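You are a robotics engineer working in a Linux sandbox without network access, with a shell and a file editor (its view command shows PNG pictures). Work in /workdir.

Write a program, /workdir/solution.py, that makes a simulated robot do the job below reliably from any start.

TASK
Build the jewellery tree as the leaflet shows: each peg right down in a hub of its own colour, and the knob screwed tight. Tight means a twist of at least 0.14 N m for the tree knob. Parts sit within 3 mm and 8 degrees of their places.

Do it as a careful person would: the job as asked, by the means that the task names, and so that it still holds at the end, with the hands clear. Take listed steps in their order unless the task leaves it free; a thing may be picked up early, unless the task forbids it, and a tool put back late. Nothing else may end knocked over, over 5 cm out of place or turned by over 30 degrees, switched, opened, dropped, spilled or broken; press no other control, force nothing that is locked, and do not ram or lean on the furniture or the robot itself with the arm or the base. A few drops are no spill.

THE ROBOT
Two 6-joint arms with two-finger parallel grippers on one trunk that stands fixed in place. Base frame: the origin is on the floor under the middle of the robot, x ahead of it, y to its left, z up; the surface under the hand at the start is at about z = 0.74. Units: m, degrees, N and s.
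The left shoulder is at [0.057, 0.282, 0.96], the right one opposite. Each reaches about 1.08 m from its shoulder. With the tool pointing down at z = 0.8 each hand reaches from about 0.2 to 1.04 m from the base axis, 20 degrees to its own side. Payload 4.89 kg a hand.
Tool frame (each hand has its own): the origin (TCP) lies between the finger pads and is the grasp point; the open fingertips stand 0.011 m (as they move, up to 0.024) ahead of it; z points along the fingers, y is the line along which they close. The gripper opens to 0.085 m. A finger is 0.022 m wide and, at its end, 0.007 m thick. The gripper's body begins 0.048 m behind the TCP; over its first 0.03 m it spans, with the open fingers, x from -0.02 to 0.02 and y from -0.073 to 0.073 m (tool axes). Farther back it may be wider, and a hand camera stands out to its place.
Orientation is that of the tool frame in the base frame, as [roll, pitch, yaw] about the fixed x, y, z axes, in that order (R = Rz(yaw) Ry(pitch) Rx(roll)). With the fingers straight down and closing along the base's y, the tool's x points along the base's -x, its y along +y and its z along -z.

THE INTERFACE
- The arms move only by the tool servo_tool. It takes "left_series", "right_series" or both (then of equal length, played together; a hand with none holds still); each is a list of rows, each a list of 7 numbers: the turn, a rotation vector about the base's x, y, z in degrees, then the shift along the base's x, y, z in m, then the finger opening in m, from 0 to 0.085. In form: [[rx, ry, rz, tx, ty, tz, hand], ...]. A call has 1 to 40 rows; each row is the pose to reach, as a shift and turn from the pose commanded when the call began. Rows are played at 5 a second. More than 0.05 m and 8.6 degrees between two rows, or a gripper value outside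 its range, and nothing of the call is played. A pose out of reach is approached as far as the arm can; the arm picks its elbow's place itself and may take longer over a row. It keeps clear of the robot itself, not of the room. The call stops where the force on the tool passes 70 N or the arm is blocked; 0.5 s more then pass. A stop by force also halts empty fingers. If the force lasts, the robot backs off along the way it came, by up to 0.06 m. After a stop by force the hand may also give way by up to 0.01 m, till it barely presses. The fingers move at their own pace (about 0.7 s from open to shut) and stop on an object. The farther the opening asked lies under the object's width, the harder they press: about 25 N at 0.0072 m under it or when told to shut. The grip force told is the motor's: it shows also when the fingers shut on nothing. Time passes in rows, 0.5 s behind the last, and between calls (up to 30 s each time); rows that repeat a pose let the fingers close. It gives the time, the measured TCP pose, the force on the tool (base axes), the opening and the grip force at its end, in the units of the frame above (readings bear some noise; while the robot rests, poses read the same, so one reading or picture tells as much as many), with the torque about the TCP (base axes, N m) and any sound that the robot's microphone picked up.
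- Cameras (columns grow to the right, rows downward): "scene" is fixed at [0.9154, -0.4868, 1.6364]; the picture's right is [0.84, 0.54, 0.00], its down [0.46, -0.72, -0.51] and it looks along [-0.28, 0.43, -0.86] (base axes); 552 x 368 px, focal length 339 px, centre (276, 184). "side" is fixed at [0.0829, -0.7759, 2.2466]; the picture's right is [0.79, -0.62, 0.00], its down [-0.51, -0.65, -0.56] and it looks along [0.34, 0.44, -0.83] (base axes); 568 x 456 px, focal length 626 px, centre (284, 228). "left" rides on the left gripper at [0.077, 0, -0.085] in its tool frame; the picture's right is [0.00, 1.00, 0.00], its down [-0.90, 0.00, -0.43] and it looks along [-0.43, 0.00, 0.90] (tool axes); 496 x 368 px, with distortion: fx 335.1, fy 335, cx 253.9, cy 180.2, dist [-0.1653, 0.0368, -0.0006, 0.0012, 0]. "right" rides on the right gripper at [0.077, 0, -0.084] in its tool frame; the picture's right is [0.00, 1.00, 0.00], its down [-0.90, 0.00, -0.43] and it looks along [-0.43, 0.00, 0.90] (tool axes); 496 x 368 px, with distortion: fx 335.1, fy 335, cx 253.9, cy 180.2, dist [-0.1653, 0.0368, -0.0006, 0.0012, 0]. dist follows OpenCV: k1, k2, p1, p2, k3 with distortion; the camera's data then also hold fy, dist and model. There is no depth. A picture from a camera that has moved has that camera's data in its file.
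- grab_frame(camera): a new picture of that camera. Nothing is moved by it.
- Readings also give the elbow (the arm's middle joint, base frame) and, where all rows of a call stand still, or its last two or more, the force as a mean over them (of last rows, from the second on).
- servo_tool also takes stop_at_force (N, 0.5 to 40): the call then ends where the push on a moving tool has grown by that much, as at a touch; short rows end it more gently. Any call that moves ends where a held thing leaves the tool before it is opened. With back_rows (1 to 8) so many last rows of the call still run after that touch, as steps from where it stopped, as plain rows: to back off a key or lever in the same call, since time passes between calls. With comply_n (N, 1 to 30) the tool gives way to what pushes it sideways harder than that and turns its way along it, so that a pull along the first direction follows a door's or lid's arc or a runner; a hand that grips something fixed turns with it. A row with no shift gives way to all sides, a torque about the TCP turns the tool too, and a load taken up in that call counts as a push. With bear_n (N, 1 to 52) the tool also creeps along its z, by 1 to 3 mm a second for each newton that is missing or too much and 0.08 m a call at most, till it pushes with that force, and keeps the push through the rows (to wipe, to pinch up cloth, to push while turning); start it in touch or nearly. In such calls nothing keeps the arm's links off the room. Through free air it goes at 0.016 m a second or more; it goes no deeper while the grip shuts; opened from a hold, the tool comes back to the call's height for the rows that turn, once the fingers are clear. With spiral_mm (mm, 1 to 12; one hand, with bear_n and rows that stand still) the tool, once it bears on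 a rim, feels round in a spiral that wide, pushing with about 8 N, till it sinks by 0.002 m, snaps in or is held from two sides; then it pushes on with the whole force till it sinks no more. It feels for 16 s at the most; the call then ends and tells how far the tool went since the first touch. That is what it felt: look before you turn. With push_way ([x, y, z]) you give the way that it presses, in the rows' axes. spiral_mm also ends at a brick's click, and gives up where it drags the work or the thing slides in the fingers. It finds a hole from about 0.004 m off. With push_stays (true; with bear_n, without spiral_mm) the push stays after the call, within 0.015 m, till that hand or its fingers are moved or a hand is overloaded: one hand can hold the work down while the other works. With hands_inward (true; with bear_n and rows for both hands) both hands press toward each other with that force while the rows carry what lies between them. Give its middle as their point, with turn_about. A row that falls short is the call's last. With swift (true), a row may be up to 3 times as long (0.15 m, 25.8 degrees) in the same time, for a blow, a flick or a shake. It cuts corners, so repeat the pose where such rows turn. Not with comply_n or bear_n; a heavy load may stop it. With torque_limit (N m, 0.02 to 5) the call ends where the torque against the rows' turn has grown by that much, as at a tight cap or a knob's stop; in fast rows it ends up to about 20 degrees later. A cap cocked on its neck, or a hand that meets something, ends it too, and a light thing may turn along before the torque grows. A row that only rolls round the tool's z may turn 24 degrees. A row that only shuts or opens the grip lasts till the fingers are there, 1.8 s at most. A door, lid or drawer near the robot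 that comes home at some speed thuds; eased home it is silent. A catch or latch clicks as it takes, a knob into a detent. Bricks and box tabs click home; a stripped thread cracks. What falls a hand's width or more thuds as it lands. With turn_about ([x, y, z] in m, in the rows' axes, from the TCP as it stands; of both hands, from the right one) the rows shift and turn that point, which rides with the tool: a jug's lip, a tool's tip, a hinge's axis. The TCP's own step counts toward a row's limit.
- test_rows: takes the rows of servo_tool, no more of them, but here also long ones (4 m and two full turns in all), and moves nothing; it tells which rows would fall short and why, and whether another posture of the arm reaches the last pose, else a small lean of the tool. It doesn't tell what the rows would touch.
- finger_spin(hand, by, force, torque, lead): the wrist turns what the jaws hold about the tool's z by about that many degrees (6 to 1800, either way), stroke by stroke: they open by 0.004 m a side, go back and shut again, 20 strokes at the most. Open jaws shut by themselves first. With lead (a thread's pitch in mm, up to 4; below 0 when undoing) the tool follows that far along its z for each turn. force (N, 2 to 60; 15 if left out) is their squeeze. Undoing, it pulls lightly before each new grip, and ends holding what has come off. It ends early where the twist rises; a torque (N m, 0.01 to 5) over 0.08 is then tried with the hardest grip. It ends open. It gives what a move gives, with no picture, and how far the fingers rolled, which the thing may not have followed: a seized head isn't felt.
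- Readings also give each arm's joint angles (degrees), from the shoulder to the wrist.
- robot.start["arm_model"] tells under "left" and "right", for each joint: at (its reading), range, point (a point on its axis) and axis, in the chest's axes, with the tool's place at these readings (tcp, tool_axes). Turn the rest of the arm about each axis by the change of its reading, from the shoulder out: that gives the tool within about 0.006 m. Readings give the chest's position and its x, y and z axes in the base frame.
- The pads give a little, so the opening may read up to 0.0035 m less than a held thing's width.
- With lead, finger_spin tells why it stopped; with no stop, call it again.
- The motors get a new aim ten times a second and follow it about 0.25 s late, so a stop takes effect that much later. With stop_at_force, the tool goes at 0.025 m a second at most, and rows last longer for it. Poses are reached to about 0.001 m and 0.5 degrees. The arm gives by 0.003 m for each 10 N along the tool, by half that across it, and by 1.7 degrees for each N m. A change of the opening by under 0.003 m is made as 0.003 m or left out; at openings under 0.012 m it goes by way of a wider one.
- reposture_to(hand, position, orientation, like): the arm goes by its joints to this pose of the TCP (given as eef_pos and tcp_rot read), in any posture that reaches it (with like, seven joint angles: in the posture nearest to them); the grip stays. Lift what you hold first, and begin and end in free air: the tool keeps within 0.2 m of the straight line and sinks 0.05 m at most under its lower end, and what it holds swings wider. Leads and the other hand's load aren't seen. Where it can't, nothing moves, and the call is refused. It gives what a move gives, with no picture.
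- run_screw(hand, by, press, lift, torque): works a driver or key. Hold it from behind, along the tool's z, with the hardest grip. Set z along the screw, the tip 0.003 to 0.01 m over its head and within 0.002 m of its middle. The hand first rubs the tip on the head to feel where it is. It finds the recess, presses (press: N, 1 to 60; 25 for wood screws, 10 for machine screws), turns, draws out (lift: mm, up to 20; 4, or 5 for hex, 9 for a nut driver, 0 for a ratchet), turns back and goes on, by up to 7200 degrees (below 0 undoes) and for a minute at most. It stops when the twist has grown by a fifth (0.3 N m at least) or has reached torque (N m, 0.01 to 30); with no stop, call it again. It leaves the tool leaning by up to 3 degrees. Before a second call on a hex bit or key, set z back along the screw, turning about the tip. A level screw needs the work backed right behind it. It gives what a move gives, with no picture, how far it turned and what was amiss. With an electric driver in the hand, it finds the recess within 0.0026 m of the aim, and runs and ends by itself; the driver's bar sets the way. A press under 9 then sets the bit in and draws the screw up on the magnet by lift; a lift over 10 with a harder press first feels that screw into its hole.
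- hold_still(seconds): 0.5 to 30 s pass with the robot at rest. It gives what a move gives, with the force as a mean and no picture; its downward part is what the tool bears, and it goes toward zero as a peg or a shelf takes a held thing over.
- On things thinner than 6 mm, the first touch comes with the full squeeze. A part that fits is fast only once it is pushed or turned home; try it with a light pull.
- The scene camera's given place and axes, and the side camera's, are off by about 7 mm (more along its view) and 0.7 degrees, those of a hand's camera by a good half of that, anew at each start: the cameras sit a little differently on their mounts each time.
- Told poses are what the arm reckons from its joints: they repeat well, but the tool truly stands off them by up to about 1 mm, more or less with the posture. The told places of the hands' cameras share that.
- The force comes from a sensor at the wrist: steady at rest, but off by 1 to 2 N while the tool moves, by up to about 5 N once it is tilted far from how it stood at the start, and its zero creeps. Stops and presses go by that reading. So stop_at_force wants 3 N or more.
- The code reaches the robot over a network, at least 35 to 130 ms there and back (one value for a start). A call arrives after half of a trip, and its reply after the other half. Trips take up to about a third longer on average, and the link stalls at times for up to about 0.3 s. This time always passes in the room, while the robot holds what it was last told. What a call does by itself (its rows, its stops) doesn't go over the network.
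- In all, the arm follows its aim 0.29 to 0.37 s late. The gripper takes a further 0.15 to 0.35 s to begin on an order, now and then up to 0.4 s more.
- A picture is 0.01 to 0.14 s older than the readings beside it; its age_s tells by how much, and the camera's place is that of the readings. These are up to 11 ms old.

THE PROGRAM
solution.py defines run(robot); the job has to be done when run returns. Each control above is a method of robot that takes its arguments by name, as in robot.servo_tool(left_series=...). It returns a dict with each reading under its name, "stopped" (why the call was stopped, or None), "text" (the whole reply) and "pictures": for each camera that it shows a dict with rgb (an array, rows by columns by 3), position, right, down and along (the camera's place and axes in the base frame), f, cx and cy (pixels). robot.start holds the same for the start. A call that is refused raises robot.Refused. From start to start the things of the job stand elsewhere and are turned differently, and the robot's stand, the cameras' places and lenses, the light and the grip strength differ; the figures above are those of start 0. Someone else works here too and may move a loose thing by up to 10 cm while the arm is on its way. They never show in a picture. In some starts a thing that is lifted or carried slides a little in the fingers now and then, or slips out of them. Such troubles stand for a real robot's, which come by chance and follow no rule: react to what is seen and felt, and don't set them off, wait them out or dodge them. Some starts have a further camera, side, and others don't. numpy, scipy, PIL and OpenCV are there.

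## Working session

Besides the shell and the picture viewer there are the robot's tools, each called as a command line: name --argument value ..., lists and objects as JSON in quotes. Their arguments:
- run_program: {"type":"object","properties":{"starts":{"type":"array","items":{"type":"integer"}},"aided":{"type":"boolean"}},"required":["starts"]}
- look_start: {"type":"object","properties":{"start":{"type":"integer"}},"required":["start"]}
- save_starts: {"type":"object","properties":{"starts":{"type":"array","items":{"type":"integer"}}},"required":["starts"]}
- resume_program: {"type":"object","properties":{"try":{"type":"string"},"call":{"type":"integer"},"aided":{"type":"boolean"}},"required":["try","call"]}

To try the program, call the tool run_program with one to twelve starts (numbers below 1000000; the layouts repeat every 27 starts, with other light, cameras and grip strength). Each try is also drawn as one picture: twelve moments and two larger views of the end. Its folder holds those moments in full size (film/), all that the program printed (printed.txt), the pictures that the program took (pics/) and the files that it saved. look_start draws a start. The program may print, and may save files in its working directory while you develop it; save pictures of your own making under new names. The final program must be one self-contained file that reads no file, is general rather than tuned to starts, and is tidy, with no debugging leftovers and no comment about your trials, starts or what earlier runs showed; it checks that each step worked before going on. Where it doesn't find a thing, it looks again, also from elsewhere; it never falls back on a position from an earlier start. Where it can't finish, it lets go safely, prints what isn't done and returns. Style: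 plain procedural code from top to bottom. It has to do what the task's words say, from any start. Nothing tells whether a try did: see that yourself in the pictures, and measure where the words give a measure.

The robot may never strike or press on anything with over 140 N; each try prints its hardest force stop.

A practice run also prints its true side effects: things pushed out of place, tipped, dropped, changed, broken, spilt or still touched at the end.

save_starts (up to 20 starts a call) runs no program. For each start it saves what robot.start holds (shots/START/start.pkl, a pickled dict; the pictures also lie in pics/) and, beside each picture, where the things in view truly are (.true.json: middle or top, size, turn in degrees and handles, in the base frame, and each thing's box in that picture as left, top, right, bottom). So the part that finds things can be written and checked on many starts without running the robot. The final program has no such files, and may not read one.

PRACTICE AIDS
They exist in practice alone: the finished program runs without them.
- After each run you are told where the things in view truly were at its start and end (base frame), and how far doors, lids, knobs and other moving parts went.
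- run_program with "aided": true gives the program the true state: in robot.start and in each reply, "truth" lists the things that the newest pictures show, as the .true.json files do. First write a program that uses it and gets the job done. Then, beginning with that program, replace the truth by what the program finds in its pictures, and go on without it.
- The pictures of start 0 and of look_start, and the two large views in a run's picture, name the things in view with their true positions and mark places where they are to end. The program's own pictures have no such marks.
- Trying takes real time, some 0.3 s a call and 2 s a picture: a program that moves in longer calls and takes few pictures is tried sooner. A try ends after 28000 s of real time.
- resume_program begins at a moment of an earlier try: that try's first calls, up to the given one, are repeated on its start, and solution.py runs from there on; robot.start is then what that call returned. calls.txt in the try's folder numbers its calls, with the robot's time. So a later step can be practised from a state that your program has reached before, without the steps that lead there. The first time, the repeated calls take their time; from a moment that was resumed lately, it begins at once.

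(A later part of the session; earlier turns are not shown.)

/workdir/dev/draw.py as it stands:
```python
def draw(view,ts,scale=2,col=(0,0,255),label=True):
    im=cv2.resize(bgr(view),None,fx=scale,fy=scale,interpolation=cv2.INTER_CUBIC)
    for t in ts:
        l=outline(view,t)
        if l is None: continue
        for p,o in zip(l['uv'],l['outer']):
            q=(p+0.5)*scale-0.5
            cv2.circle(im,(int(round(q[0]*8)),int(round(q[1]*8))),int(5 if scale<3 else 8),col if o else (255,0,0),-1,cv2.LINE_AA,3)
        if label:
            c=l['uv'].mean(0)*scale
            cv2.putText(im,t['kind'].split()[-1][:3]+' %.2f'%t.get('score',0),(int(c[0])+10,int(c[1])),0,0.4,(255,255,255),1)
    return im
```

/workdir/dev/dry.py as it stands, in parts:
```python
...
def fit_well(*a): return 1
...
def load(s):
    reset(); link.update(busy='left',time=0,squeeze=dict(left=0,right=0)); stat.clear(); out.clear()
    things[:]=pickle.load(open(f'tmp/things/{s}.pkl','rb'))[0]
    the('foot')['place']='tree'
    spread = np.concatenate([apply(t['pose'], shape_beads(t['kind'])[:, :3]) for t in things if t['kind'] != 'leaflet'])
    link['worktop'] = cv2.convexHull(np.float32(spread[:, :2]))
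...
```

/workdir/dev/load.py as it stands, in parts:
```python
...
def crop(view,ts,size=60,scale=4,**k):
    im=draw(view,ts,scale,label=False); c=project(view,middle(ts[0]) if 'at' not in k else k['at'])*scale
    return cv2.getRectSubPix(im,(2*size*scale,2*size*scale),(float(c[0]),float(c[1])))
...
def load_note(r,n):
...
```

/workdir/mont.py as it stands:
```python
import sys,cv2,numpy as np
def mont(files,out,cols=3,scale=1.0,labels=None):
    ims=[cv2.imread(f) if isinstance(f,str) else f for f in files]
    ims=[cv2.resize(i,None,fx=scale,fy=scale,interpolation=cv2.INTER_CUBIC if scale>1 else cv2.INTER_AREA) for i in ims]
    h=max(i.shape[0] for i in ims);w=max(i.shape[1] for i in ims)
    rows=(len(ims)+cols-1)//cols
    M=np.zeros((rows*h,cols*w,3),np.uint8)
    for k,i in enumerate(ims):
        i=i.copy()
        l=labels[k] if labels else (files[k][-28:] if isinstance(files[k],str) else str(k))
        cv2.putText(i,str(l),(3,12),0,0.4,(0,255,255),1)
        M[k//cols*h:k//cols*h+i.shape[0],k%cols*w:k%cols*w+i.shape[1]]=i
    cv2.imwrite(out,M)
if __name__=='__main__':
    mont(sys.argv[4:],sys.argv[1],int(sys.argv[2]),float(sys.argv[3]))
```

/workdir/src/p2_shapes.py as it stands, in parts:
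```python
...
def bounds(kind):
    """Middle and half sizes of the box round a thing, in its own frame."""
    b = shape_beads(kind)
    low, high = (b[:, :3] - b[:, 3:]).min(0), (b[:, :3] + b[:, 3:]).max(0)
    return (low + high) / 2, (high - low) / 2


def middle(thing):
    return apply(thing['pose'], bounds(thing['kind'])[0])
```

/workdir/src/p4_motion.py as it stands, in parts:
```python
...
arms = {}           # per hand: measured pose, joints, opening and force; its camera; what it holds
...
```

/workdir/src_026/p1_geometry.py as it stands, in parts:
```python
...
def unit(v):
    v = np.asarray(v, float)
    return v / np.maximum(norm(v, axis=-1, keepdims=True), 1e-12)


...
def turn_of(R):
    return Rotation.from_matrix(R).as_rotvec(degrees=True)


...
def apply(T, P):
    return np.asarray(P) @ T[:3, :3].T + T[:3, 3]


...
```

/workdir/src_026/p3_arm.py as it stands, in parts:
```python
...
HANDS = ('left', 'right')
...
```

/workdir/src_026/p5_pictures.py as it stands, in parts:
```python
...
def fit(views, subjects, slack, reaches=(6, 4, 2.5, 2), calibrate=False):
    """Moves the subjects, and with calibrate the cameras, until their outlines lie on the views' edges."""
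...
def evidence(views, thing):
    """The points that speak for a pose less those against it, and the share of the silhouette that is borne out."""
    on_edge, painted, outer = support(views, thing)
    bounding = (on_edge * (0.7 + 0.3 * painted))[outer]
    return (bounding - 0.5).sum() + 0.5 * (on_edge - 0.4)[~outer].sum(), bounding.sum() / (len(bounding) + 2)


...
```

```bash
cd /workdir && f=runs/028_start15/log.txt; grep -n "CAUGHT" $f | cut -c1-40; n=$(grep -n "CAUGHT spacer" $f | head -1 | cut -d: -f1); sed -n "$((n-13)),$((n+42))p" $f | cut -c1-150
```

```text
106:CAUGHT spacer #051
147:CAUGHT pink hub #059
256:CAUGHT spacer #107
269:CAUGHT spacer #110
277:CAUGHT spacer #113
tier #043
step spacer 524.9 #044
look spacer [1.55 0.23 -0.24] [-0.0456 -0.0759 0.0304] 0.9749 #045
grip spacer left False 0.0201 [0.1 0.57 -0.01] 30.7 [-7.42 4.28 34.57] [0.6124 -0.3536 -0.7071] #046
held spacer [-0.0877 1.21 -1.171] [-0.02 4.96 -0.18] 0.8987 #047
tree foot [0.98 1.76 1.41] [0.0019 -0.0134 -0.0045] 0.9251 #048
held spacer [0.3579 -0.1631 -0.1309] [0.1223 0.3439 -0.1736] 0.9324 #049
tree foot [-3.06 1.67 1.55] [-0.0369 -0.0095 -0.0038] 0.9078 #050
entry spacer left 0 45 0.2236 0.9782 
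thread 0.01 0 False [-0.0748 -0.2009 -0.3767] [-0.31 -0.59 -0.55] [0 0 0] 
thread 0.021 0 False [0.862 0.118 0.5233] [2.59 1.21 1.31] [-0.1368 -0.3189 0] 
thread 0.03 0 False [0.182 0.058 -0.1767] [2.88 1.18 1.11] [1.243 0.0411 0] 
thread 0.08 0 True [-0.58 0.06 48.32] [2.47 0.22 -1.77] [2 0.34 0] 
CAUGHT spacer #051
held spacer [0.1199 0.0079 -0.0076] [0.2597 -0.1972 -0.2247] 0.8934 #052
tree foot [-0.3 -1.73 1.39] [0.0045 0.0043 -0.0084] 0.9424 #053
entry spacer left 0 135 0.2242 0.6678 
thread 0.01 0 False [0.5153 0.3062 -0.1964] [-0.11 0.21 -0.23] [0 0 0] 
thread 0.021 0 True [-0.58 0.26 4.8] [-0.41 0.99 -0.79] [0.4933 0.3482 0] 
thread 0.021 0 False [0.182 0.602 -0.1964] [-1.72 3.34 1.49] [-0.1667 0.8042 0] 
thread 0.03 0 False [0.144 -0.468 0.2036] [-0.78 2.41 0.68] [-0.33 2.07 0] 
thread 0.08 0 False [0.056 0.418 0.6036] [-1.53 3.24 1.11] [-0.34 2.09 0] 
thread 0.1461 0 False [0.106 -0.448 -0.4626] [0.17 0.25 -0.17] [-0.59 3.15 0] 
landed True [-0.234 -0.25 0.3374] [0.09 0.89 1.11] 
step pink hub 605.4 #054
look pink hub [1.9 1.76 0.4] [0.0502 -0.023 -0.3827] 0.9106 #055
grip pink hub right False 0.038 [-0.17 0.18 1.35] 30.3 [-5.17 5.17 37.31] [0.5 -0.5 -0.7071] #056
EXP yaw 
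held pink hub [-1.054 -0.3878 0.3269] [-1.23 3.2 -0.66] 0.9294 #057
tree foot [-0.25 4.42 1.09] [-0.0087 0.0159 -0.0006] 0.8842 #058
entry pink hub right 0 180 0.1145 5.669 
thread 0.01 0 False [-0.0658 -0.157 0.0066] [-0.44 0.31 -0.24] [0 0 0] 
thread 0.021 0 True [-0.21 0.24 6.41] [-1.86 3.14 0.99] [-0.1538 -0.095 0] 
thread 0.021 0 True [-0.03 -0.13 6.21] [0.14 0.54 0.89] [-0.7378 0.771 0] 
thread 0.021 0 True [0.27 -0.11 6.61] [-0.46 0.24 1.19] [-0.7378 0.751 0] 
thread 0.021 0 True [-0.11 -0.35 6.31] [-0.46 0.54 0.89] [-0.5578 0.691 0] 
thread 0.021 5 True [0.24 -0.34 5.61] [-0.56 0.74 0.49] [-0.7578 0.451 0] 
thread 0.021 -5 True [0.65 0.24 6.71] [-0.36 0.44 1.29] [-0.6332 0.2592 0] 
thread 0.021 10 True [-0.49 0.02 5.81] [-1.46 0.14 0.49] [-0.0568 0.587 0] 
thread 0.021 -10 True [0.55 0.04 7.1] [0.34 1.14 1.49] [-0.8364 0.6341 0] 
thread 0.021 15 True [-0.51 -0.17 5.71] [-1.26 -0.26 0.09] [-0.2168 0.9053 0] 
thread 0.021 -15 True [0.61 -0.1 7.6] [0.74 1.04 0.99] [-0.9811 0.6788 0] 
thread 0.021 20 True [-0.64 -0.3 6.61] [-1.56 -0.26 0.69] [-0.2248 0.7844 0] 
thread 0.021 -20 True [0.83 -0.14 8] [0.34 0.94 0.79] [-1.181 0.437 0] 
thread 0.021 25 True [-0.77 0.1 7.4] [-1.86 0.34 -0.31] [-0.2875 0.4836 0] 
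thread 0.021 -25 True [0.49 -0.12 8.39] [0.74 0.44 0.59] [-1.43 0.65 0] 
thread 0.021 30 True [-0.9 -0.4 7] [-0.46 -0.36 -0.71] [-0.7921 0.6229 0] 
thread 0.021 -30 True [0.75 0.24 9.09] [1.04 2.14 1.29] [-1.79 0.15 0] 
thread 0.021 35 True [-0.94 -0.92 7.4] [-0.76 0.04 -1.31] [-0.8254 0.8226 0] 
thread 0.021 -35 True [0.18 0.76 9.49] [3.14 2.64 -0.11] [-1.92 -0.08 0] 
thread 0.021 40 True [-0.47 -0.66 8.3] [-2.36 -1.36 -0.41] [-1.114 1.204 0] 
thread 0.021 -40 True [0.38 -0.19 9.18] [2.74 3.04 -0.11] [-2.05 0.27 0] 
thread 0.021 45 True [-1 -1.05 11.99] [-1.16 -0.06 -0.71] [-1.126 0.6881 0] 
thread 0.021 -45 True [1.32 0.98 12.68] [3.94 1.44 1.39] [-2.35 -0.37 0] 
CAUGHT pink hub #059
held pink hub [3.38 0.81 2.29] [1.103 -1.271 0.8916] 0.8862 #060
```

```bash
cd /workdir && f=runs/028_start15/log.txt; sed -n "148,160p;238,310p" $f | cut -c1-135
```

```text
held pink hub [3.38 0.81 2.29] [1.103 -1.271 0.8916] 0.8862 #060
tree foot [0.8414 -0.5333 1.18] [-0.0051 -0.0149 0.0027] 0.854 #061
entry pink hub right 0 90 0.1161 5.949 
thread 0.01 0 False [0.0168 0.3224 -0.4334] [-0.14 -0.11 0] [0 0 0] 
thread 0.021 0 True [-0.17 0.12 6.77] [0.54 0.32 1.4] [-0.0112 0.3004 0] 
thread 0.021 0 True [-0.01 -0.16 6.77] [0.84 0.22 0.7] [-0.0752 0.4864 0] 
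thread 0.021 0 True [-0.07 -0.04 6.87] [0.04 0.42 0.2] [0.0848 0.3664 0] 
thread 0.021 0 True [-0.01 0.02 6.77] [0.44 -0.58 0.2] [0.0248 0.4064 0] 
thread 0.021 5 True [-0.15 0.32 6.47] [0.14 -0.28 1.2] [0.1048 0.3064 0] 
thread 0.021 -5 True [0.14 -0.18 7.16] [0.34 0.02 0.9] [-0.0193 0.5685 0] 
thread 0.021 10 False [0.1425 0.3968 0.0781] [-0.24 -0.49 0.28] [0.1863 0.3953 0] 
thread 0.03 10 False [-0.252 0.298 -0.4219] [-0.05 -0.55 0.23] [0.2809 0.6941 0] 
thread 0.08 10 False [-0.09 0.11 -0.0219] [-0.19 -0.38 0.3] [0.0189 0.8821 0] 
socket pink 0 0.4689 (0.8748 0 106) (39.73 0.8586) [-0.6907 -0.0058 -0] 
socket pink 1 0.2004 (0.8957 0 106) (41.94 0.8791) [0.0204 -0.1933 0] 
socket pink 2 0.6689 (0.9066 0 106) (43.1 0.8898) [0.7152 0.0353 -0] 
socket pink 3 1.086 (0.9507 0 106) (47.77 0.9331) [-1.256 0.0348 0] 
tier #099
step spacer 1275 #100
look spacer [0.2276 1.1 -0.0734] [0.034 -0.0462 0.0647] 0.9713 #101
grip spacer left False 0.0205 [-0.25 0.75 1.57] 31.2 [-8.28 -2.22 34.57] [0.683 0.183 -0.7071] #102
held spacer [3.28 1.16 -3.59] [0.01 4.75 0.16] 0.9202 #103
tree foot [-0.04 1.65 2.33] [-0.0224 0.0001 -0.0323] 0.882 #104
held spacer [-0.3028 0.0134 0.3431] [0.0553 0.2363 -0.0644] 0.8939 #105
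tree foot [-1.07 -1.66 1.49] [0.0032 -0.0204 -0.0273] 0.9361 #106
entry spacer left 0 75 0.2029 0.8083 
thread 0.01 0 False [-0.5061 0.3398 -0.6271] [-0.02 0.17 0.58] [0 0 0] 
thread 0.021 0 True [-0.1 -1.73 7.17] [-0.2 -0.51 -0.1] [-0.5101 0.3738 0] 
thread 0.021 0 False [-0.16 -0.098 -0.1271] [-0.51 -0.02 0.7] [-0.65 -1.46 0] 
thread 0.03 0 False [0.102 -0.096 1.273] [-0.15 0.42 3.05] [-0.91 -1.56 0] 
thread 0.07614 0 True [0.13 0.32 46.01] [-0.3 0.49 0.3] [-0.84 -1.58 0] 
CAUGHT spacer #107
held spacer [0.3293 -0.3483 -0.4188] [0.0114 -0.2793 -0.0127] 0.9534 #108
tree foot [-0.63 2.92 2.29] [-0.0339 0.0034 -0.0216] 0.8935 #109
entry spacer left 0 345 0.2072 1.027 
thread 0.01 0 False [0.8215 -0.2667 0.6867] [0.13 -0.17 0.04] [0 0 0] 
thread 0.021 0 True [-1.63 0.33 8.79] [-0.27 0.13 0.58] [0.8475 -0.3007 0] 
thread 0.021 0 True [-0.15 0.17 8.49] [-3.17 0.13 0.38] [-0.8325 0.0593 0] 
thread 0.021 0 True [-0.27 -0.03 8.19] [-0.07 -0.07 0.38] [-1.61 0.26 0] 
thread 0.021 0 True [-0.19 0.21 7.29] [-1.87 0.43 -0.32] [-1.89 0.22 0] 
thread 0.021 0 True [0.07 0.11 6.89] [-0.07 -0.27 -0.32] [-2.45 0.52 0] 
thread 0.021 0 False [-0.186 -0.046 0.1867] [0.05 -0.5 0.16] [-2.39 0.58 0] 
thread 0.03 0 False [0.19 0.2 -0.1133] [-0.21 0.13 0.31] [-2.57 0.43 0] 
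thread 0.07614 0 True [0.54 0.07 40.02] [0.23 -0.17 -0.42] [-2.42 0.66 0] 
CAUGHT spacer #110
held spacer [0.65 0.22 1.37] [0.1432 0.7367 -0.2559] 0.8951 #111
tree foot [-0.33 -1.58 1.27] [0.0112 -0.0014 -0.0129] 0.9347 #112
entry spacer left 0 90 0.2083 2.641 
thread 0.01 0 False [-0.2798 -0.3138 0.881] [-0.19 0.4 0.1] [0 0 0] 
thread 0.021 0 True [0.34 -0.78 7.68] [-0.23 -0.74 -0.62] [-0.3178 -0.2338 0] 
thread 0.021 0 False [0.146 -0.352 -0.119] [-0.41 0.08 0.07] [-0.0258 -1.162 0] 
thread 0.03 0 True [-0.12 0.18 5.38] [0.52 -0.67 11.19] [0.04 -1.5 0] 
CAUGHT spacer #113
TROUBLE the spacer does not go into its place 1395 #114
put spacer [0.35 0.12 3.97] [0.4 0.8 1.2] 
tree foot [1.52 0.79 1.4] [0.029 0.0103 -0.0186] 0.8105 #115
tree foot [-1.83 1.49 -0.27] [-0.1213 -0.1125 -0.0026] 0.837 #116
square 0.9939 [0.5411 0.049] -2.04 -11.26 
tree pink hub [-1.47 0.55 -0.26] [0.02 -0.01 2.31] 0.7521 #117
socket pink 0 0.4951 (0.7712 0 106) (28.74 0.7569) [-0.1673 -0.1151 -0] 
socket pink 1 0.3945 (0.8675 0 106) (38.96 0.8514) [0.1221 -0.1903 0] 
socket pink 2 0.9591 (0.7277 0 106) (24.14 0.7143) [0.4358 0.032 0] 
socket pink 3 0.9052 (0.9229 0 106) (44.83 0.9058) [-1.103 0.0635 0] 
tier #118
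survey () () #119
step spacer 1457 #120
look spacer [2.41 1.68 -0.12] [0.0121 -0.0462 0.1536] 0.9284 #121
grip spacer left False 0 [-0.71 0.84 0.79] 22 [-8.28 -2.22 34.57] [0.683 0.183 -0.7071] #122
look spacer [1.05 13.83 -0.29] [-0.34 0.12 9.42] 0.1625 #123
tree foot [1.78 -0.3 0.83] [0.0219 -0.0122 -0.0016] 0.8042 #124
tree foot [-1.75 1.6 -0.3] [-0.1366 -0.0995 0.0028] 0.8248 #125
square 0.9983 [0.541 0.0492] 0.1009 -11.16 
tree pink hub [-1.65 0.15 -0.14] [-0.0104 0.056 0.1233] 0.7252 #126
socket pink 0 0.5798 (0.706 0 106) (21.84 0.693) [0.1125 -0.1179 -0] 
socket pink 1 0.05833 (0.8743 0 106) (39.68 0.8581) [0.2478 -0.2673 -0] 
socket pink 2 0.7941 (0.6437 0 106) (15.24 0.6318) [0.9042 0.0042 -0] 
socket pink 3 0.9395 (0.9576 0 106) (48.5 0.9399) [-0.9433 0.1019 -0] 
tier #127
on rod spacer (0 0.2814 80) (-31.07 0.1113) 
survey ((spacer 0.851 [0.6339 0.3657 0.758] 1 False)) () #128
look spacer [-1.004 1.247 -0.2332] [0.053 -0.0422 0.0171] 0.9669 #129
grip spacer left False 0.0208 [-0.61 0.95 0.99] 30.8 [-6.06 -6.06 34.57] [0.5 0.5 -0.7071] #130
TROUBLE the spacer slipped out of the left hand 1544 #131
tree foot [1.81 0 0.94] [0.0197 -0.0102 0.0053] 0.8225 #132
tree foot [-1.5 1.46 -0.3] [-0.116 -0.0645 0.0042] 0.8065 #133
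square 0.9863 [0.5412 0.049] 0.7397 -10.41 
```

```bash
cd /workdir && grep -H "^held spacer" runs/02[678]_start*/log.txt | sed 's/runs.02._start//; s/.log.txt:held spacer//' | awk '{printf "%s|%s %s %s|%s|%s   ", $1,$2,$3,$4,$6,$8; if (NR%3==0) print ""}'; echo; cat > tmp/c1.py <<'EOF'
exec(open('/workdir/dev/load.py').read())
ims=[]
for run,n in (('028_start15',47),('028_start15',103),('028_start15',12),('028_start2',12)):
    views,show=load_note(run,n)
    v=views[0]
    ims.append(crop(v,show,110,4)); ims.append(crop(v,[],110,4,at=middle(show[0])))
cv2.imwrite('tmp/a.png',np.vstack([np.hstack(ims[0::2]),np.hstack(ims[1::2])]))
EOF
grep -n "^held spacer" runs/028_start{2,15}/log.txt | head -5 | cut -c1-120; sed -n '/^def crop/,/^$/p' dev/load.py; python tmp/c1.py
```

```text
32|[0.2 -0.31 -1.31]|0.4885|0.9837   32|[-0.3233 -0.7733 -1.227]|0.0546|0.9841   32|[0.7131 0.657 0.5323]|0.2816|0.9798   
34|[-0.6624 -0.0153 -1.219]|-0.5831|0.9824   34|[0.34 0.65 -1.82]|-0.756|0.9139   40|[1.81 0.65 -1.72]|2.43|0.9199   
40|[0.18 0.88 -1.36]|2.03|0.9867   40|[0.71 0.98 -1.59]|1.88|0.9707   50|[0.67 -0 -2.29]|1.57|0.9782   
50|[-0.29 0.76 -1.54]|0.6469|0.9822   50|[-0.4487 0.7318 -0.8705]|0.8516|0.9881   51|[0.56 -0.62 -1.83]|1.13|0.9781   
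51|[0.58 0.45 -2.12]|1.86|0.9091   51|[-0.71 -0.96 -1.47]|1.82|0.9802   30|[0.12 0.69 -1.8]|0.5992|0.9758   
30|[0.47 0.75 -1.64]|0.874|0.9887   30|[0.08 0.6 -1.49]|0.7889|0.9858   31|[-0.1232 1.054 -1.127]|0.897|0.9602   
31|[-0.5167 1.174 0.1305]|0.8554|0.9292   31|[-1.098 0.6331 0.0662]|3.17|0.8764   53|[-0.1089 -1.232 -0.8538]|2.01|0.9794   
53|[-0.51 0.11 -1.33]|0.2954|0.9472   53|[-0.8197 -0.8161 -0.0754]|2.28|0.9118   61|[-0.08 0.92 -1.91]|1.172|0.9479   
61|[-0.1 1.14 -1.65]|1.83|0.9799   61|[0.49 1.01 -1.99]|1.36|0.9591   78|[0.03 -0.79 -1.93]|1.02|0.9852   
78|[-0.5 0.6 -1.93]|0.5001|0.9886   78|[0.2127 -1.269 -1.237]|1.49|0.9849   15|[-0.9793 -0.4598 -1.181]|0.8116|0.9048   
15|[-0.0877 1.21 -1.171]|4.96|0.8987   15|[0.3579 -0.1631 -0.1309]|0.3439|0.9324   15|[0.1199 0.0079 -0.0076]|-0.1972|0.8934   
15|[3.28 1.16 -3.59]|4.75|0.9202   15|[-0.3028 0.0134 0.3431]|0.2363|0.8939   15|[0.3293 -0.3483 -0.4188]|-0.2793|0.9534   
15|[0.65 0.22 1.37]|0.7367|0.8951   15|[0.69 1.22 1.44]|3.6|0.9126   2|[-0.2645 0.585 -0.7114]|0.9106|0.9505   
2|[-0.719 0.5388 -0.8568]|0.4652|0.9505   2|[0.2132 0.8011 -0.9589]|0.2434|0.9863   
runs/028_start2/log.txt:24:held spacer [-0.2645 0.585 -0.7114] [0.2235 0.9106 -0.3632] 0.9505 #015
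runs/028_start2/log.txt:101:held spacer [-0.719 0.5388 -0.8568] [0.216 0.4652 -0.2948] 0.9505 #051
runs/028_start2/log.txt:270:held spacer [0.2132 0.8011 -0.9589] [-0.0046 0.2434 0.0055] 0.9863 #120
runs/028_start15/log.txt:20:held spacer [-0.9793 -0.4598 -1.181] [-0.0272 0.8116 0.0433] 0.9048 #011
runs/028_start15/log.txt:97:held spacer [-0.0877 1.21 -1.171] [-0.02 4.96 -0.18] 0.8987 #047
def crop(view,ts,size=60,scale=4,**k):
    im=draw(view,ts,scale,label=False); c=project(view,middle(ts[0]) if 'at' not in k else k['at'])*scale
    return cv2.getRectSubPix(im,(2*size*scale,2*size*scale),(float(c[0]),float(c[1])))
np.set_printoptions(precision=3,suppress=True,linewidth=200)
def note(*a,**k): pass
def rundir(r): return glob.glob(f'/workdir/runs/{r}')[0] if '*' in r or '_' in r else glob.glob(f'/workdir/runs/{r}_*')[0]
def load_note(r,n):
    reset(); d=pickle.load(open(f'{rundir(r)}/n{n:03d}.pkl','rb'))
    things[:]=d['things']; link.update(d['link'])
    for h in HANDS:
        arms[h].update(d['arms'][h]); arms[h]['held']=next((t for t in things if t['place']==h),None)
    views=[]
    for w in d['views']:
        v=make_view(w['hand'],dict(rgb=cv2.imdecode(w['png'],1),right=X,down=Y,along=Z,position=X,f=1,cx=0,cy=0)); v.update(w); views.append(v)
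    return views,[things[i] for i in d['show']]Traceback (most recent call last):
  File "/workdir/tmp/c1.py", line 5, in <module>
    v=views[0]
      ~~~~~^^^
IndexError: list index out of range
```

```bash
cd /workdir && cat > tmp/c1.py <<'EOF'
exec(open('/workdir/dev/load.py').read())
ims=[]
for run,n in (('028_start15',47),('028_start15',103),('028_start2',15)):
    views,show=load_note(run,n)
    v=views[0]
    ims.append(crop(v,show,50,5)); ims.append(crop(v,[],50,5,at=middle(show[0])))
cv2.imwrite('tmp/a.png',np.vstack([np.hstack(ims[0::2]),np.hstack(ims[1::2])]))
for r in sorted(glob.glob('runs/02[678]_start*')):
    load_note(r[5:],1); print(r[5:], *[np.r_[arms[h]['mount error'][:3]*1000,arms[h]['mount error'][3:]].round(2) for h in HANDS])
EOF
python tmp/c1.py
```

```text
026_start32 [ 0.09 -0.13  0.02  0.22 -0.01  0.08] [ 0.06 -0.87  4.35 -0.12 -0.38 -0.21]
026_start34 [-4.74 -1.2   8.15  0.18 -0.39 -0.22] [-1.46 -2.59 -4.98  0.25  0.26 -0.12]
026_start40 [-1.03 -2.82 -4.47  0.17 -0.07 -0.18] [-2.83  1.15 -0.95 -0.27  0.5  -0.07]
026_start50 [ 0.06 -0.44 -3.4  -0.35 -0.16  0.39] [ 1.87 -0.92  1.69  0.16 -0.01  0.02]
026_start51 [ -2.6   -0.88 -11.52  -0.17  -0.44   0.07] [ 0.41  2.54  2.56 -0.1   0.03  0.43]
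027_start30 [ 2.34 -1.91 -4.35 -0.1   0.18  0.14] [-0.32 -2.12 -3.38  0.05 -0.11  0.49]
027_start31 [-0.07 -0.08  0.57  0.05 -0.02 -0.05] [-2.43  2.67 -3.22 -0.1  -0.31 -0.16]
027_start53 [ 1.9   3.66 -0.35 -0.1   0.48  0.34] [ 1.51  2.58  5.34  0.17 -0.18  0.05]
027_start61 [-0.59  0.83  1.46  0.03  0.11  0.49] [ 2.37 -0.44 -8.37 -0.2  -0.5  -0.5 ]
027_start78 [ 3.26 -0.37  2.22 -0.18 -0.17  0.23] [-1.63 -0.54 -1.48  0.05  0.37  0.26]
028_start15 [  0.02   4.96 -11.22  -0.13  -0.1   -0.  ] [-1.87 -0.39  1.64  0.45  0.08 -0.22]
028_start2 [ 1.68 -1.    3.64 -0.19 -0.11  0.33] [ 2.98 -1.04  2.14  0.18 -0.06  0.3 ]
```

View /workdir/tmp/a.png

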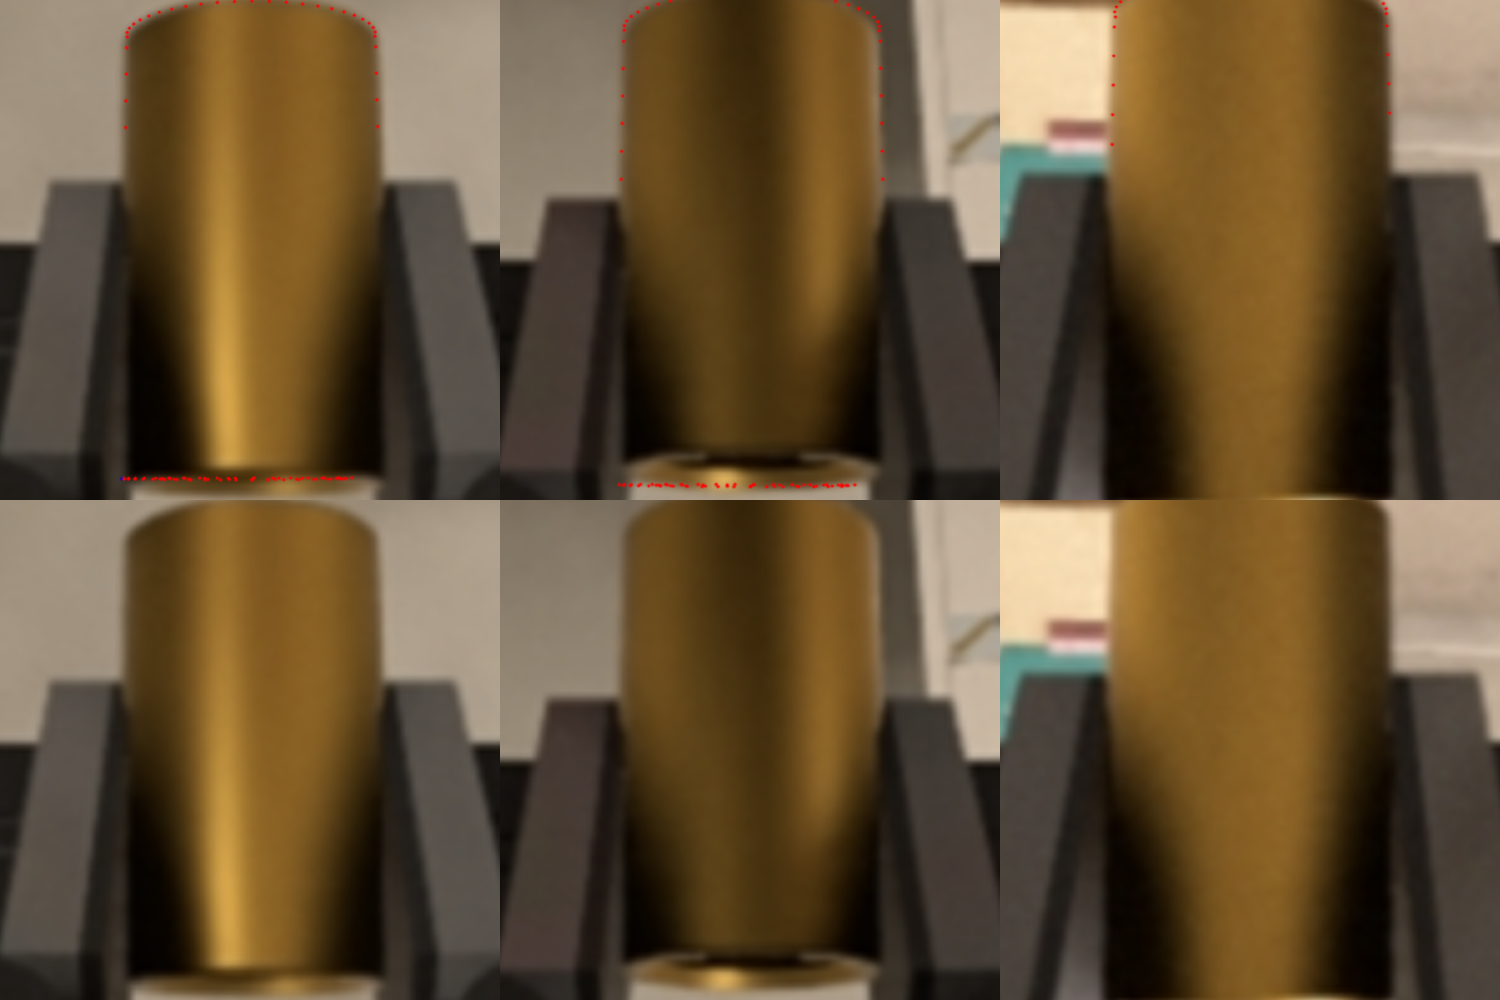

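```bash
cd /workdir && cat > tmp/h1.py <<'EOF'
exec(open('/workdir/dev/load.py').read())
import re
kinds=sys.argv[1]
for r in sorted(glob.glob('runs/02[678]_start*')):
    L=open(r+'/log.txt').read().split('\n')
    for i,l in enumerate(L):
        if not re.match('held '+kinds,l) or not any(x.startswith('grip') for x in L[i-2:i]): continue
        n=int(l.split('#')[1]); views,(h,)=load_note(r[5:],n); before=h['in hand']
        slack = np.c_[np.diag([0.002, 0.001, 0.002, 0.5, 3, 0.5]), np.r_[0, 0, 0, 2 * before[:3, 2]]]
        tight=slack.copy(); tight[4,4]=0.1
        def rep():
            c=bounds(h['kind'])[0]; e=evidence(views,h)
            return '%5.1f (%4.1f %4.1f) %.2f %3.0f |'%(turn_of(h['pose'][:3,:3]@before[:3,:3].T)[1],*((apply(h['pose'],c)-apply(before,c))@unit(np.c_[np.cross(Y,before[:3,2]),before[:3,2]].T).T*1000),e[1],e[0])
        out=[rep()]
        h['pose']=before; fit_well(views,h,tight); out.append(rep())
        fit(views,[h],slack,(2,2,1.5,1.5)); out.append(rep())
        print(r[14:],h['kind'][:6],h['place'][0],n,*out)
EOF
python tmp/h1.py spacer; python tmp/h1.py '\w+ hub'
```

```text
32 spacer r 22   0.5 (-0.9  0.8) 0.98  94 |   0.0 (-0.9  0.8) 0.98  94 |   0.5 (-0.9  0.8) 0.98  94 |
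32 spacer r 76   0.1 (-0.6  1.1) 0.98  97 |   0.0 (-0.6  1.1) 0.98  96 |   0.1 (-0.6  1.1) 0.98  98 |
32 spacer l 109   0.3 (-0.0 -0.9) 0.98  91 |   0.0 ( 0.0 -0.9) 0.98  91 |   0.2 (-0.0 -0.9) 0.98  91 |
34 spacer l 11  -0.6 (-0.6  1.3) 0.98  96 |  -0.0 (-0.5  1.3) 0.98  73 |  -0.6 (-0.6  1.3) 0.98  96 |
34 spacer l 52  -0.8 (-1.8  1.0) 0.91  82 |   0.0 (-2.2  1.4) 0.91  57 |  -0.8 (-3.1  1.5) 0.90  80 |
40 spacer r 11   2.4 (-1.7 -0.1) 0.92  82 |  -0.0 (-0.5 -0.5) 0.95  76 |  -0.9 (-0.4 -0.5) 0.96  76 |
40 spacer r 51   2.0 (-0.4  0.8) 0.99  92 |   0.0 (-0.1  0.8) 0.97  81 |   1.9 (-0.4  0.8) 0.99  92 |
40 spacer r 84   1.9 (-1.0  0.6) 0.97  89 |   0.0 (-0.8  0.6) 0.96  76 |   1.8 (-1.0  0.6) 0.97  89 |
50 spacer l 14   1.6 (-1.6  1.1) 0.98  95 |   0.0 (-1.4  1.1) 0.95  88 |   1.5 (-1.6  1.2) 0.98  95 |
50 spacer l 54   0.6 (-0.7  1.3) 0.98  92 |   0.0 (-0.8  1.3) 0.98  91 |   0.3 (-0.7  1.3) 0.98  91 |
50 spacer r 87   0.9 (-0.0  0.9) 0.99  96 |   0.0 ( 0.0  0.9) 0.98  93 |   0.8 (-0.0  0.9) 0.99  96 |
51 spacer r 11   1.1 (-1.3  0.9) 0.98  91 |   0.0 (-1.1  0.8) 0.96  84 |   0.8 (-1.3  0.9) 0.97  90 |
51 spacer r 58   1.9 (-1.3  1.1) 0.91  81 |   0.0 (-1.1  1.0) 0.91  78 |   1.8 (-1.4  1.1) 0.91  81 |
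51 spacer r 94   1.8 ( 0.0  1.5) 0.98  94 |   0.0 ( 0.7  1.4) 0.96  84 |   1.8 ( 0.0  1.5) 0.98  94 |
30 spacer l 11   0.6 (-1.2  1.2) 0.98  92 |   0.0 (-1.1  1.2) 0.98  93 |   0.6 (-1.2  1.2) 0.98  92 |
30 spacer l 52   0.9 (-1.2  0.8) 0.99  93 |   0.1 (-1.1  0.8) 0.99  93 |   0.9 (-1.2  0.8) 0.99  93 |
30 spacer l 89   0.8 (-0.9  1.0) 0.99  95 |   0.0 (-0.7  1.0) 0.98  94 |   0.8 (-0.9  1.0) 0.99  95 |
31 spacer l 11   0.9 (-0.4  0.9) 0.96  92 |   0.0 (-0.2  0.8) 0.95  89 |   1.0 (-0.5  0.9) 0.96  92 |
31 spacer l 51   0.9 ( 0.7  0.3) 0.93  84 |  -0.0 ( 0.2  0.5) 0.95  89 |  -0.8 ( 0.1  0.5) 0.94  85 |
31 spacer r 84   3.2 ( 1.8  0.7) 0.88  70 |   0.0 ( 2.3  0.6) 0.85  60 |   3.1 ( 1.8  0.8) 0.82  60 |
53 spacer r 11   2.0 ( 0.1  0.7) 0.98  93 |   0.0 ( 0.4  0.6) 0.96  84 |   2.0 ( 0.1  0.7) 0.98  93 |
53 spacer l 49   0.3 (-0.5  1.3) 0.95  76 |   0.0 (-0.4  1.3) 0.95  75 |   0.2 (-0.5  1.3) 0.95  75 |
53 spacer r 82   2.3 ( 1.2  0.6) 0.91  77 |   0.0 ( 1.2  0.5) 0.91  68 |   2.3 ( 1.3  0.6) 0.91  77 |
61 spacer r 14   1.2 (-0.9  1.4) 0.95  87 |   0.0 (-0.7  1.3) 0.95  76 |   0.7 (-0.9  1.4) 0.92  82 |
61 spacer r 52   1.8 (-0.5  1.2) 0.98  96 |   0.0 (-0.3  1.2) 0.95  89 |   1.8 (-0.5  1.2) 0.98  96 |
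61 spacer r 89   1.4 (-1.3  1.0) 0.96  87 |   0.0 (-1.3  1.1) 0.92  77 |   1.0 (-1.3  1.1) 0.95  85 |
78 spacer r 11   1.0 (-1.1  1.3) 0.99  92 |   0.0 (-0.9  1.3) 0.98  91 |   1.0 (-1.1  1.3) 0.99  92 |
78 spacer l 49   0.5 (-0.9  1.7) 0.99  92 |   0.0 (-0.8  1.7) 0.99  91 |   0.5 (-0.9  1.7) 0.99  92 |
78 spacer r 82   1.5 (-0.6  0.7) 0.98  96 |   0.0 (-0.4  0.7) 0.97  91 |   1.4 (-0.5  0.7) 0.99  98 |
15 spacer r 11   0.8 ( 0.1  1.5) 0.90  79 |   0.0 ( 0.2  1.5) 0.90  78 |   0.8 ( 0.1  1.5) 0.90  78 |
15 spacer l 47   5.0 ( 0.8  0.8) 0.90  76 |   0.0 (-1.1  1.8) 0.95  71 |   0.3 (-1.2  1.8) 0.95  71 |
15 spacer l 103   4.7 (-3.4  0.1) 0.92  82 |   0.0 (-2.0 -0.5) 0.97  73 |   0.6 (-2.2 -0.4) 0.97  72 |
15 spacer l 140   3.6 ( 1.7 -1.5) 0.91  79 |  -0.0 (-0.4 -0.6) 0.83  58 |  -0.5 (-0.2 -0.6) 0.84  58 |
2 spacer r 15   0.9 (-0.0  0.7) 0.95  89 |   0.0 ( 0.1  0.7) 0.94  86 |   0.8 ( 0.1  0.6) 0.95  90 |
2 spacer r 51   0.5 ( 0.0  1.1) 0.95  89 |   0.0 ( 0.1  1.1) 0.95  88 |   0.5 ( 0.2  1.1) 0.95  89 |
2 spacer l 120   0.2 (-0.8  0.5) 0.99  97 |   0.0 (-0.7  0.5) 0.99  96 |   0.2 (-0.8  0.5) 0.99  97 |
32 teal h r 27   2.4 ( 0.4  1.1) 0.94 154 |   0.0 ( 0.9  1.6) 0.80 107 |   2.4 ( 0.4  1.1) 0.94 154 |
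32 teal h r 43  -2.4 ( 0.3 -0.1) 0.84 130 |  -0.0 (-0.2 -0.7) 0.73 109 |  -0.7 ( 0.2 -0.6) 0.77 114 |
32 pink h r 81   3.7 (-0.8 -1.3) 0.79 122 |  -0.0 (-0.3 -0.1) 0.84 122 |  -0.4 (-0.2 -0.1) 0.85 121 |
32 yellow r 114   0.0 (-0.1 -0.1) 0.89 135 |   0.0 (-0.1 -0.1) 0.88 134 |   0.1 (-0.6 -0.1) 0.86 129 |
34 teal h l 16  -0.1 (-0.6  0.3) 0.85 139 |  -0.0 (-0.6  0.3) 0.85 139 |  -0.1 (-0.6  0.3) 0.85 138 |
34 pink h r 65   2.6 ( 0.3 -0.5) 0.80 125 |  -0.0 ( 1.1  0.3) 0.84 128 |  -0.1 ( 1.0  0.3) 0.84 127 |
34 pink h r 93   3.0 ( 1.1 -0.2) 0.83 137 |   0.0 ( 1.1  0.8) 0.80 120 |   0.4 ( 1.1  0.8) 0.78 117 |
40 teal h r 16   2.3 ( 0.9  0.9) 0.87 141 |   0.0 ( 0.5  1.7) 0.70 100 |   1.5 ( 0.8  1.1) 0.83 128 |
40 pink h r 56  -0.6 ( 1.0 -0.0) 0.83 129 |  -0.0 ( 0.9 -0.1) 0.85 133 |  -0.6 ( 1.1 -0.0) 0.83 128 |
40 yellow r 89  -0.3 ( 2.1 -0.2) 0.89 137 |  -0.0 ( 1.9 -0.3) 0.89 138 |  -0.4 ( 2.3 -0.3) 0.88 134 |
50 teal h r 19   0.1 ( 0.4  0.3) 0.90 144 |   0.0 ( 0.4  0.3) 0.90 145 |   0.1 ( 0.3  0.3) 0.89 144 |
50 pink h r 59  -0.5 ( 2.1  0.3) 0.86 135 |  -0.0 ( 2.0  0.2) 0.88 140 |  -0.5 ( 2.1  0.3) 0.86 134 |
50 yellow r 92   0.7 ( 2.1 -0.2) 0.86 131 |  -0.0 ( 2.0  0.1) 0.86 132 |  -0.5 ( 2.1  0.2) 0.85 130 |
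51 teal h l 16  -0.2 (-0.1  0.8) 0.89 144 |  -0.0 (-0.2  0.8) 0.89 144 |  -0.1 (-0.3  0.8) 0.88 143 |
51 pink h r 63   0.0 ( 0.4  0.8) 0.86 133 |   0.0 ( 0.4  0.8) 0.88 135 |   0.1 ( 0.4  0.8) 0.86 132 |
51 yellow r 99   0.0 (-0.0  0.1) 0.86 135 |   0.0 (-0.1  0.1) 0.87 136 |   0.1 (-0.2  0.1) 0.87 135 |
30 teal h r 16   0.2 ( 1.6 -0.1) 0.87 138 |  -0.0 ( 1.5  0.0) 0.88 139 |  -0.5 ( 1.6  0.1) 0.87 136 |
30 pink h r 57  -0.2 ( 1.3  0.0) 0.87 133 |  -0.0 ( 1.2  0.0) 0.87 133 |  -0.2 ( 1.3  0.0) 0.87 131 |
30 yellow r 94  -0.2 ( 0.7 -0.1) 0.90 142 |  -0.0 ( 0.6 -0.1) 0.90 141 |  -0.2 ( 0.6 -0.1) 0.89 141 |
31 teal h r 16  -0.7 ( 1.6  1.0) 0.86 130 |  -0.0 ( 1.3  1.0) 0.84 126 |  -0.7 ( 1.7  1.0) 0.86 130 |
31 pink h r 56  -0.4 ( 1.3  0.3) 0.84 130 |  -0.0 ( 1.0  0.3) 0.85 131 |  -0.4 ( 1.3  0.3) 0.84 130 |
31 yellow r 89  -1.5 ( 2.6 -4.2) 0.86 139 |  -0.1 ( 2.1 -4.5) 0.75 120 |  -1.5 ( 2.6 -4.2) 0.86 139 |
53 teal h r 16  -0.1 ( 1.7  0.4) 0.87 134 |  -0.0 ( 2.0  0.4) 0.88 135 |  -0.2 ( 2.0  0.4) 0.88 133 |
53 pink h r 54   0.3 ( 1.9 -0.2) 0.89 133 |  -0.0 ( 1.9 -0.1) 0.89 134 |   0.2 ( 1.9 -0.1) 0.87 131 |
53 yellow r 87   0.1 ( 0.9  0.5) 0.87 134 |   0.0 ( 0.9  0.5) 0.88 134 |   0.0 ( 0.9  0.5) 0.87 133 |
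61 teal h l 19   0.0 ( 0.1  0.2) 0.87 134 |  -0.0 ( 0.1  0.3) 0.87 134 |   0.1 (-0.2  0.4) 0.87 131 |
61 pink h r 57   0.0 ( 0.4 -0.2) 0.87 138 |   0.0 ( 0.4 -0.2) 0.87 138 |   0.0 ( 0.4 -0.1) 0.87 137 |
61 yellow r 102  -0.2 ( 0.1  0.0) 0.88 143 |  -0.0 ( 0.0  0.0) 0.88 140 |  -0.1 ( 0.0  0.0) 0.88 140 |
78 teal h l 16   0.1 ( 0.8  0.6) 0.90 137 |   0.0 ( 0.9  0.7) 0.91 139 |   0.2 ( 0.8  0.6) 0.90 138 |
78 pink h r 54  -0.3 ( 0.2  0.6) 0.87 133 |  -0.0 ( 0.2  0.5) 0.88 137 |  -0.4 ( 0.3  0.6) 0.86 133 |
78 yellow r 87  -0.5 (-0.0  0.1) 0.88 142 |  -0.1 (-0.2  0.1) 0.89 145 |  -0.5 (-0.0  0.1) 0.88 141 |
15 teal h r 16  -0.5 ( 3.6 -4.1) 0.85 129 |  -0.1 ( 3.1 -4.1) 0.82 126 |  -0.5 ( 3.5 -4.1) 0.85 129 |
15 pink h r 57   3.2 ( 1.9  0.5) 0.93 146 |   0.2 ( 2.4  1.2) 0.71  88 |   3.2 ( 2.6  0.5) 0.90 134 |
15 yellow r 145   0.0 ( 0.9  0.5) 0.89 139 |   0.0 ( 0.9  0.5) 0.88 139 |   0.0 ( 0.8  0.5) 0.89 139 |
2 teal h r 20   0.0 ( 0.1  0.2) 0.90 142 |   0.0 ( 0.1  0.2) 0.90 141 |   0.1 (-0.0  0.2) 0.90 141 |
2 pink h r 56   2.3 ( 1.6 -0.4) 0.82 131 |  -0.0 ( 1.9  0.4) 0.88 134 |  -0.1 ( 2.0  0.4) 0.88 133 |
2 yellow r 125  -0.2 ( 1.4 -0.2) 0.89 141 |  -0.0 ( 1.2 -0.2) 0.88 141 |  -0.3 ( 1.3 -0.1) 0.88 140 |
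```

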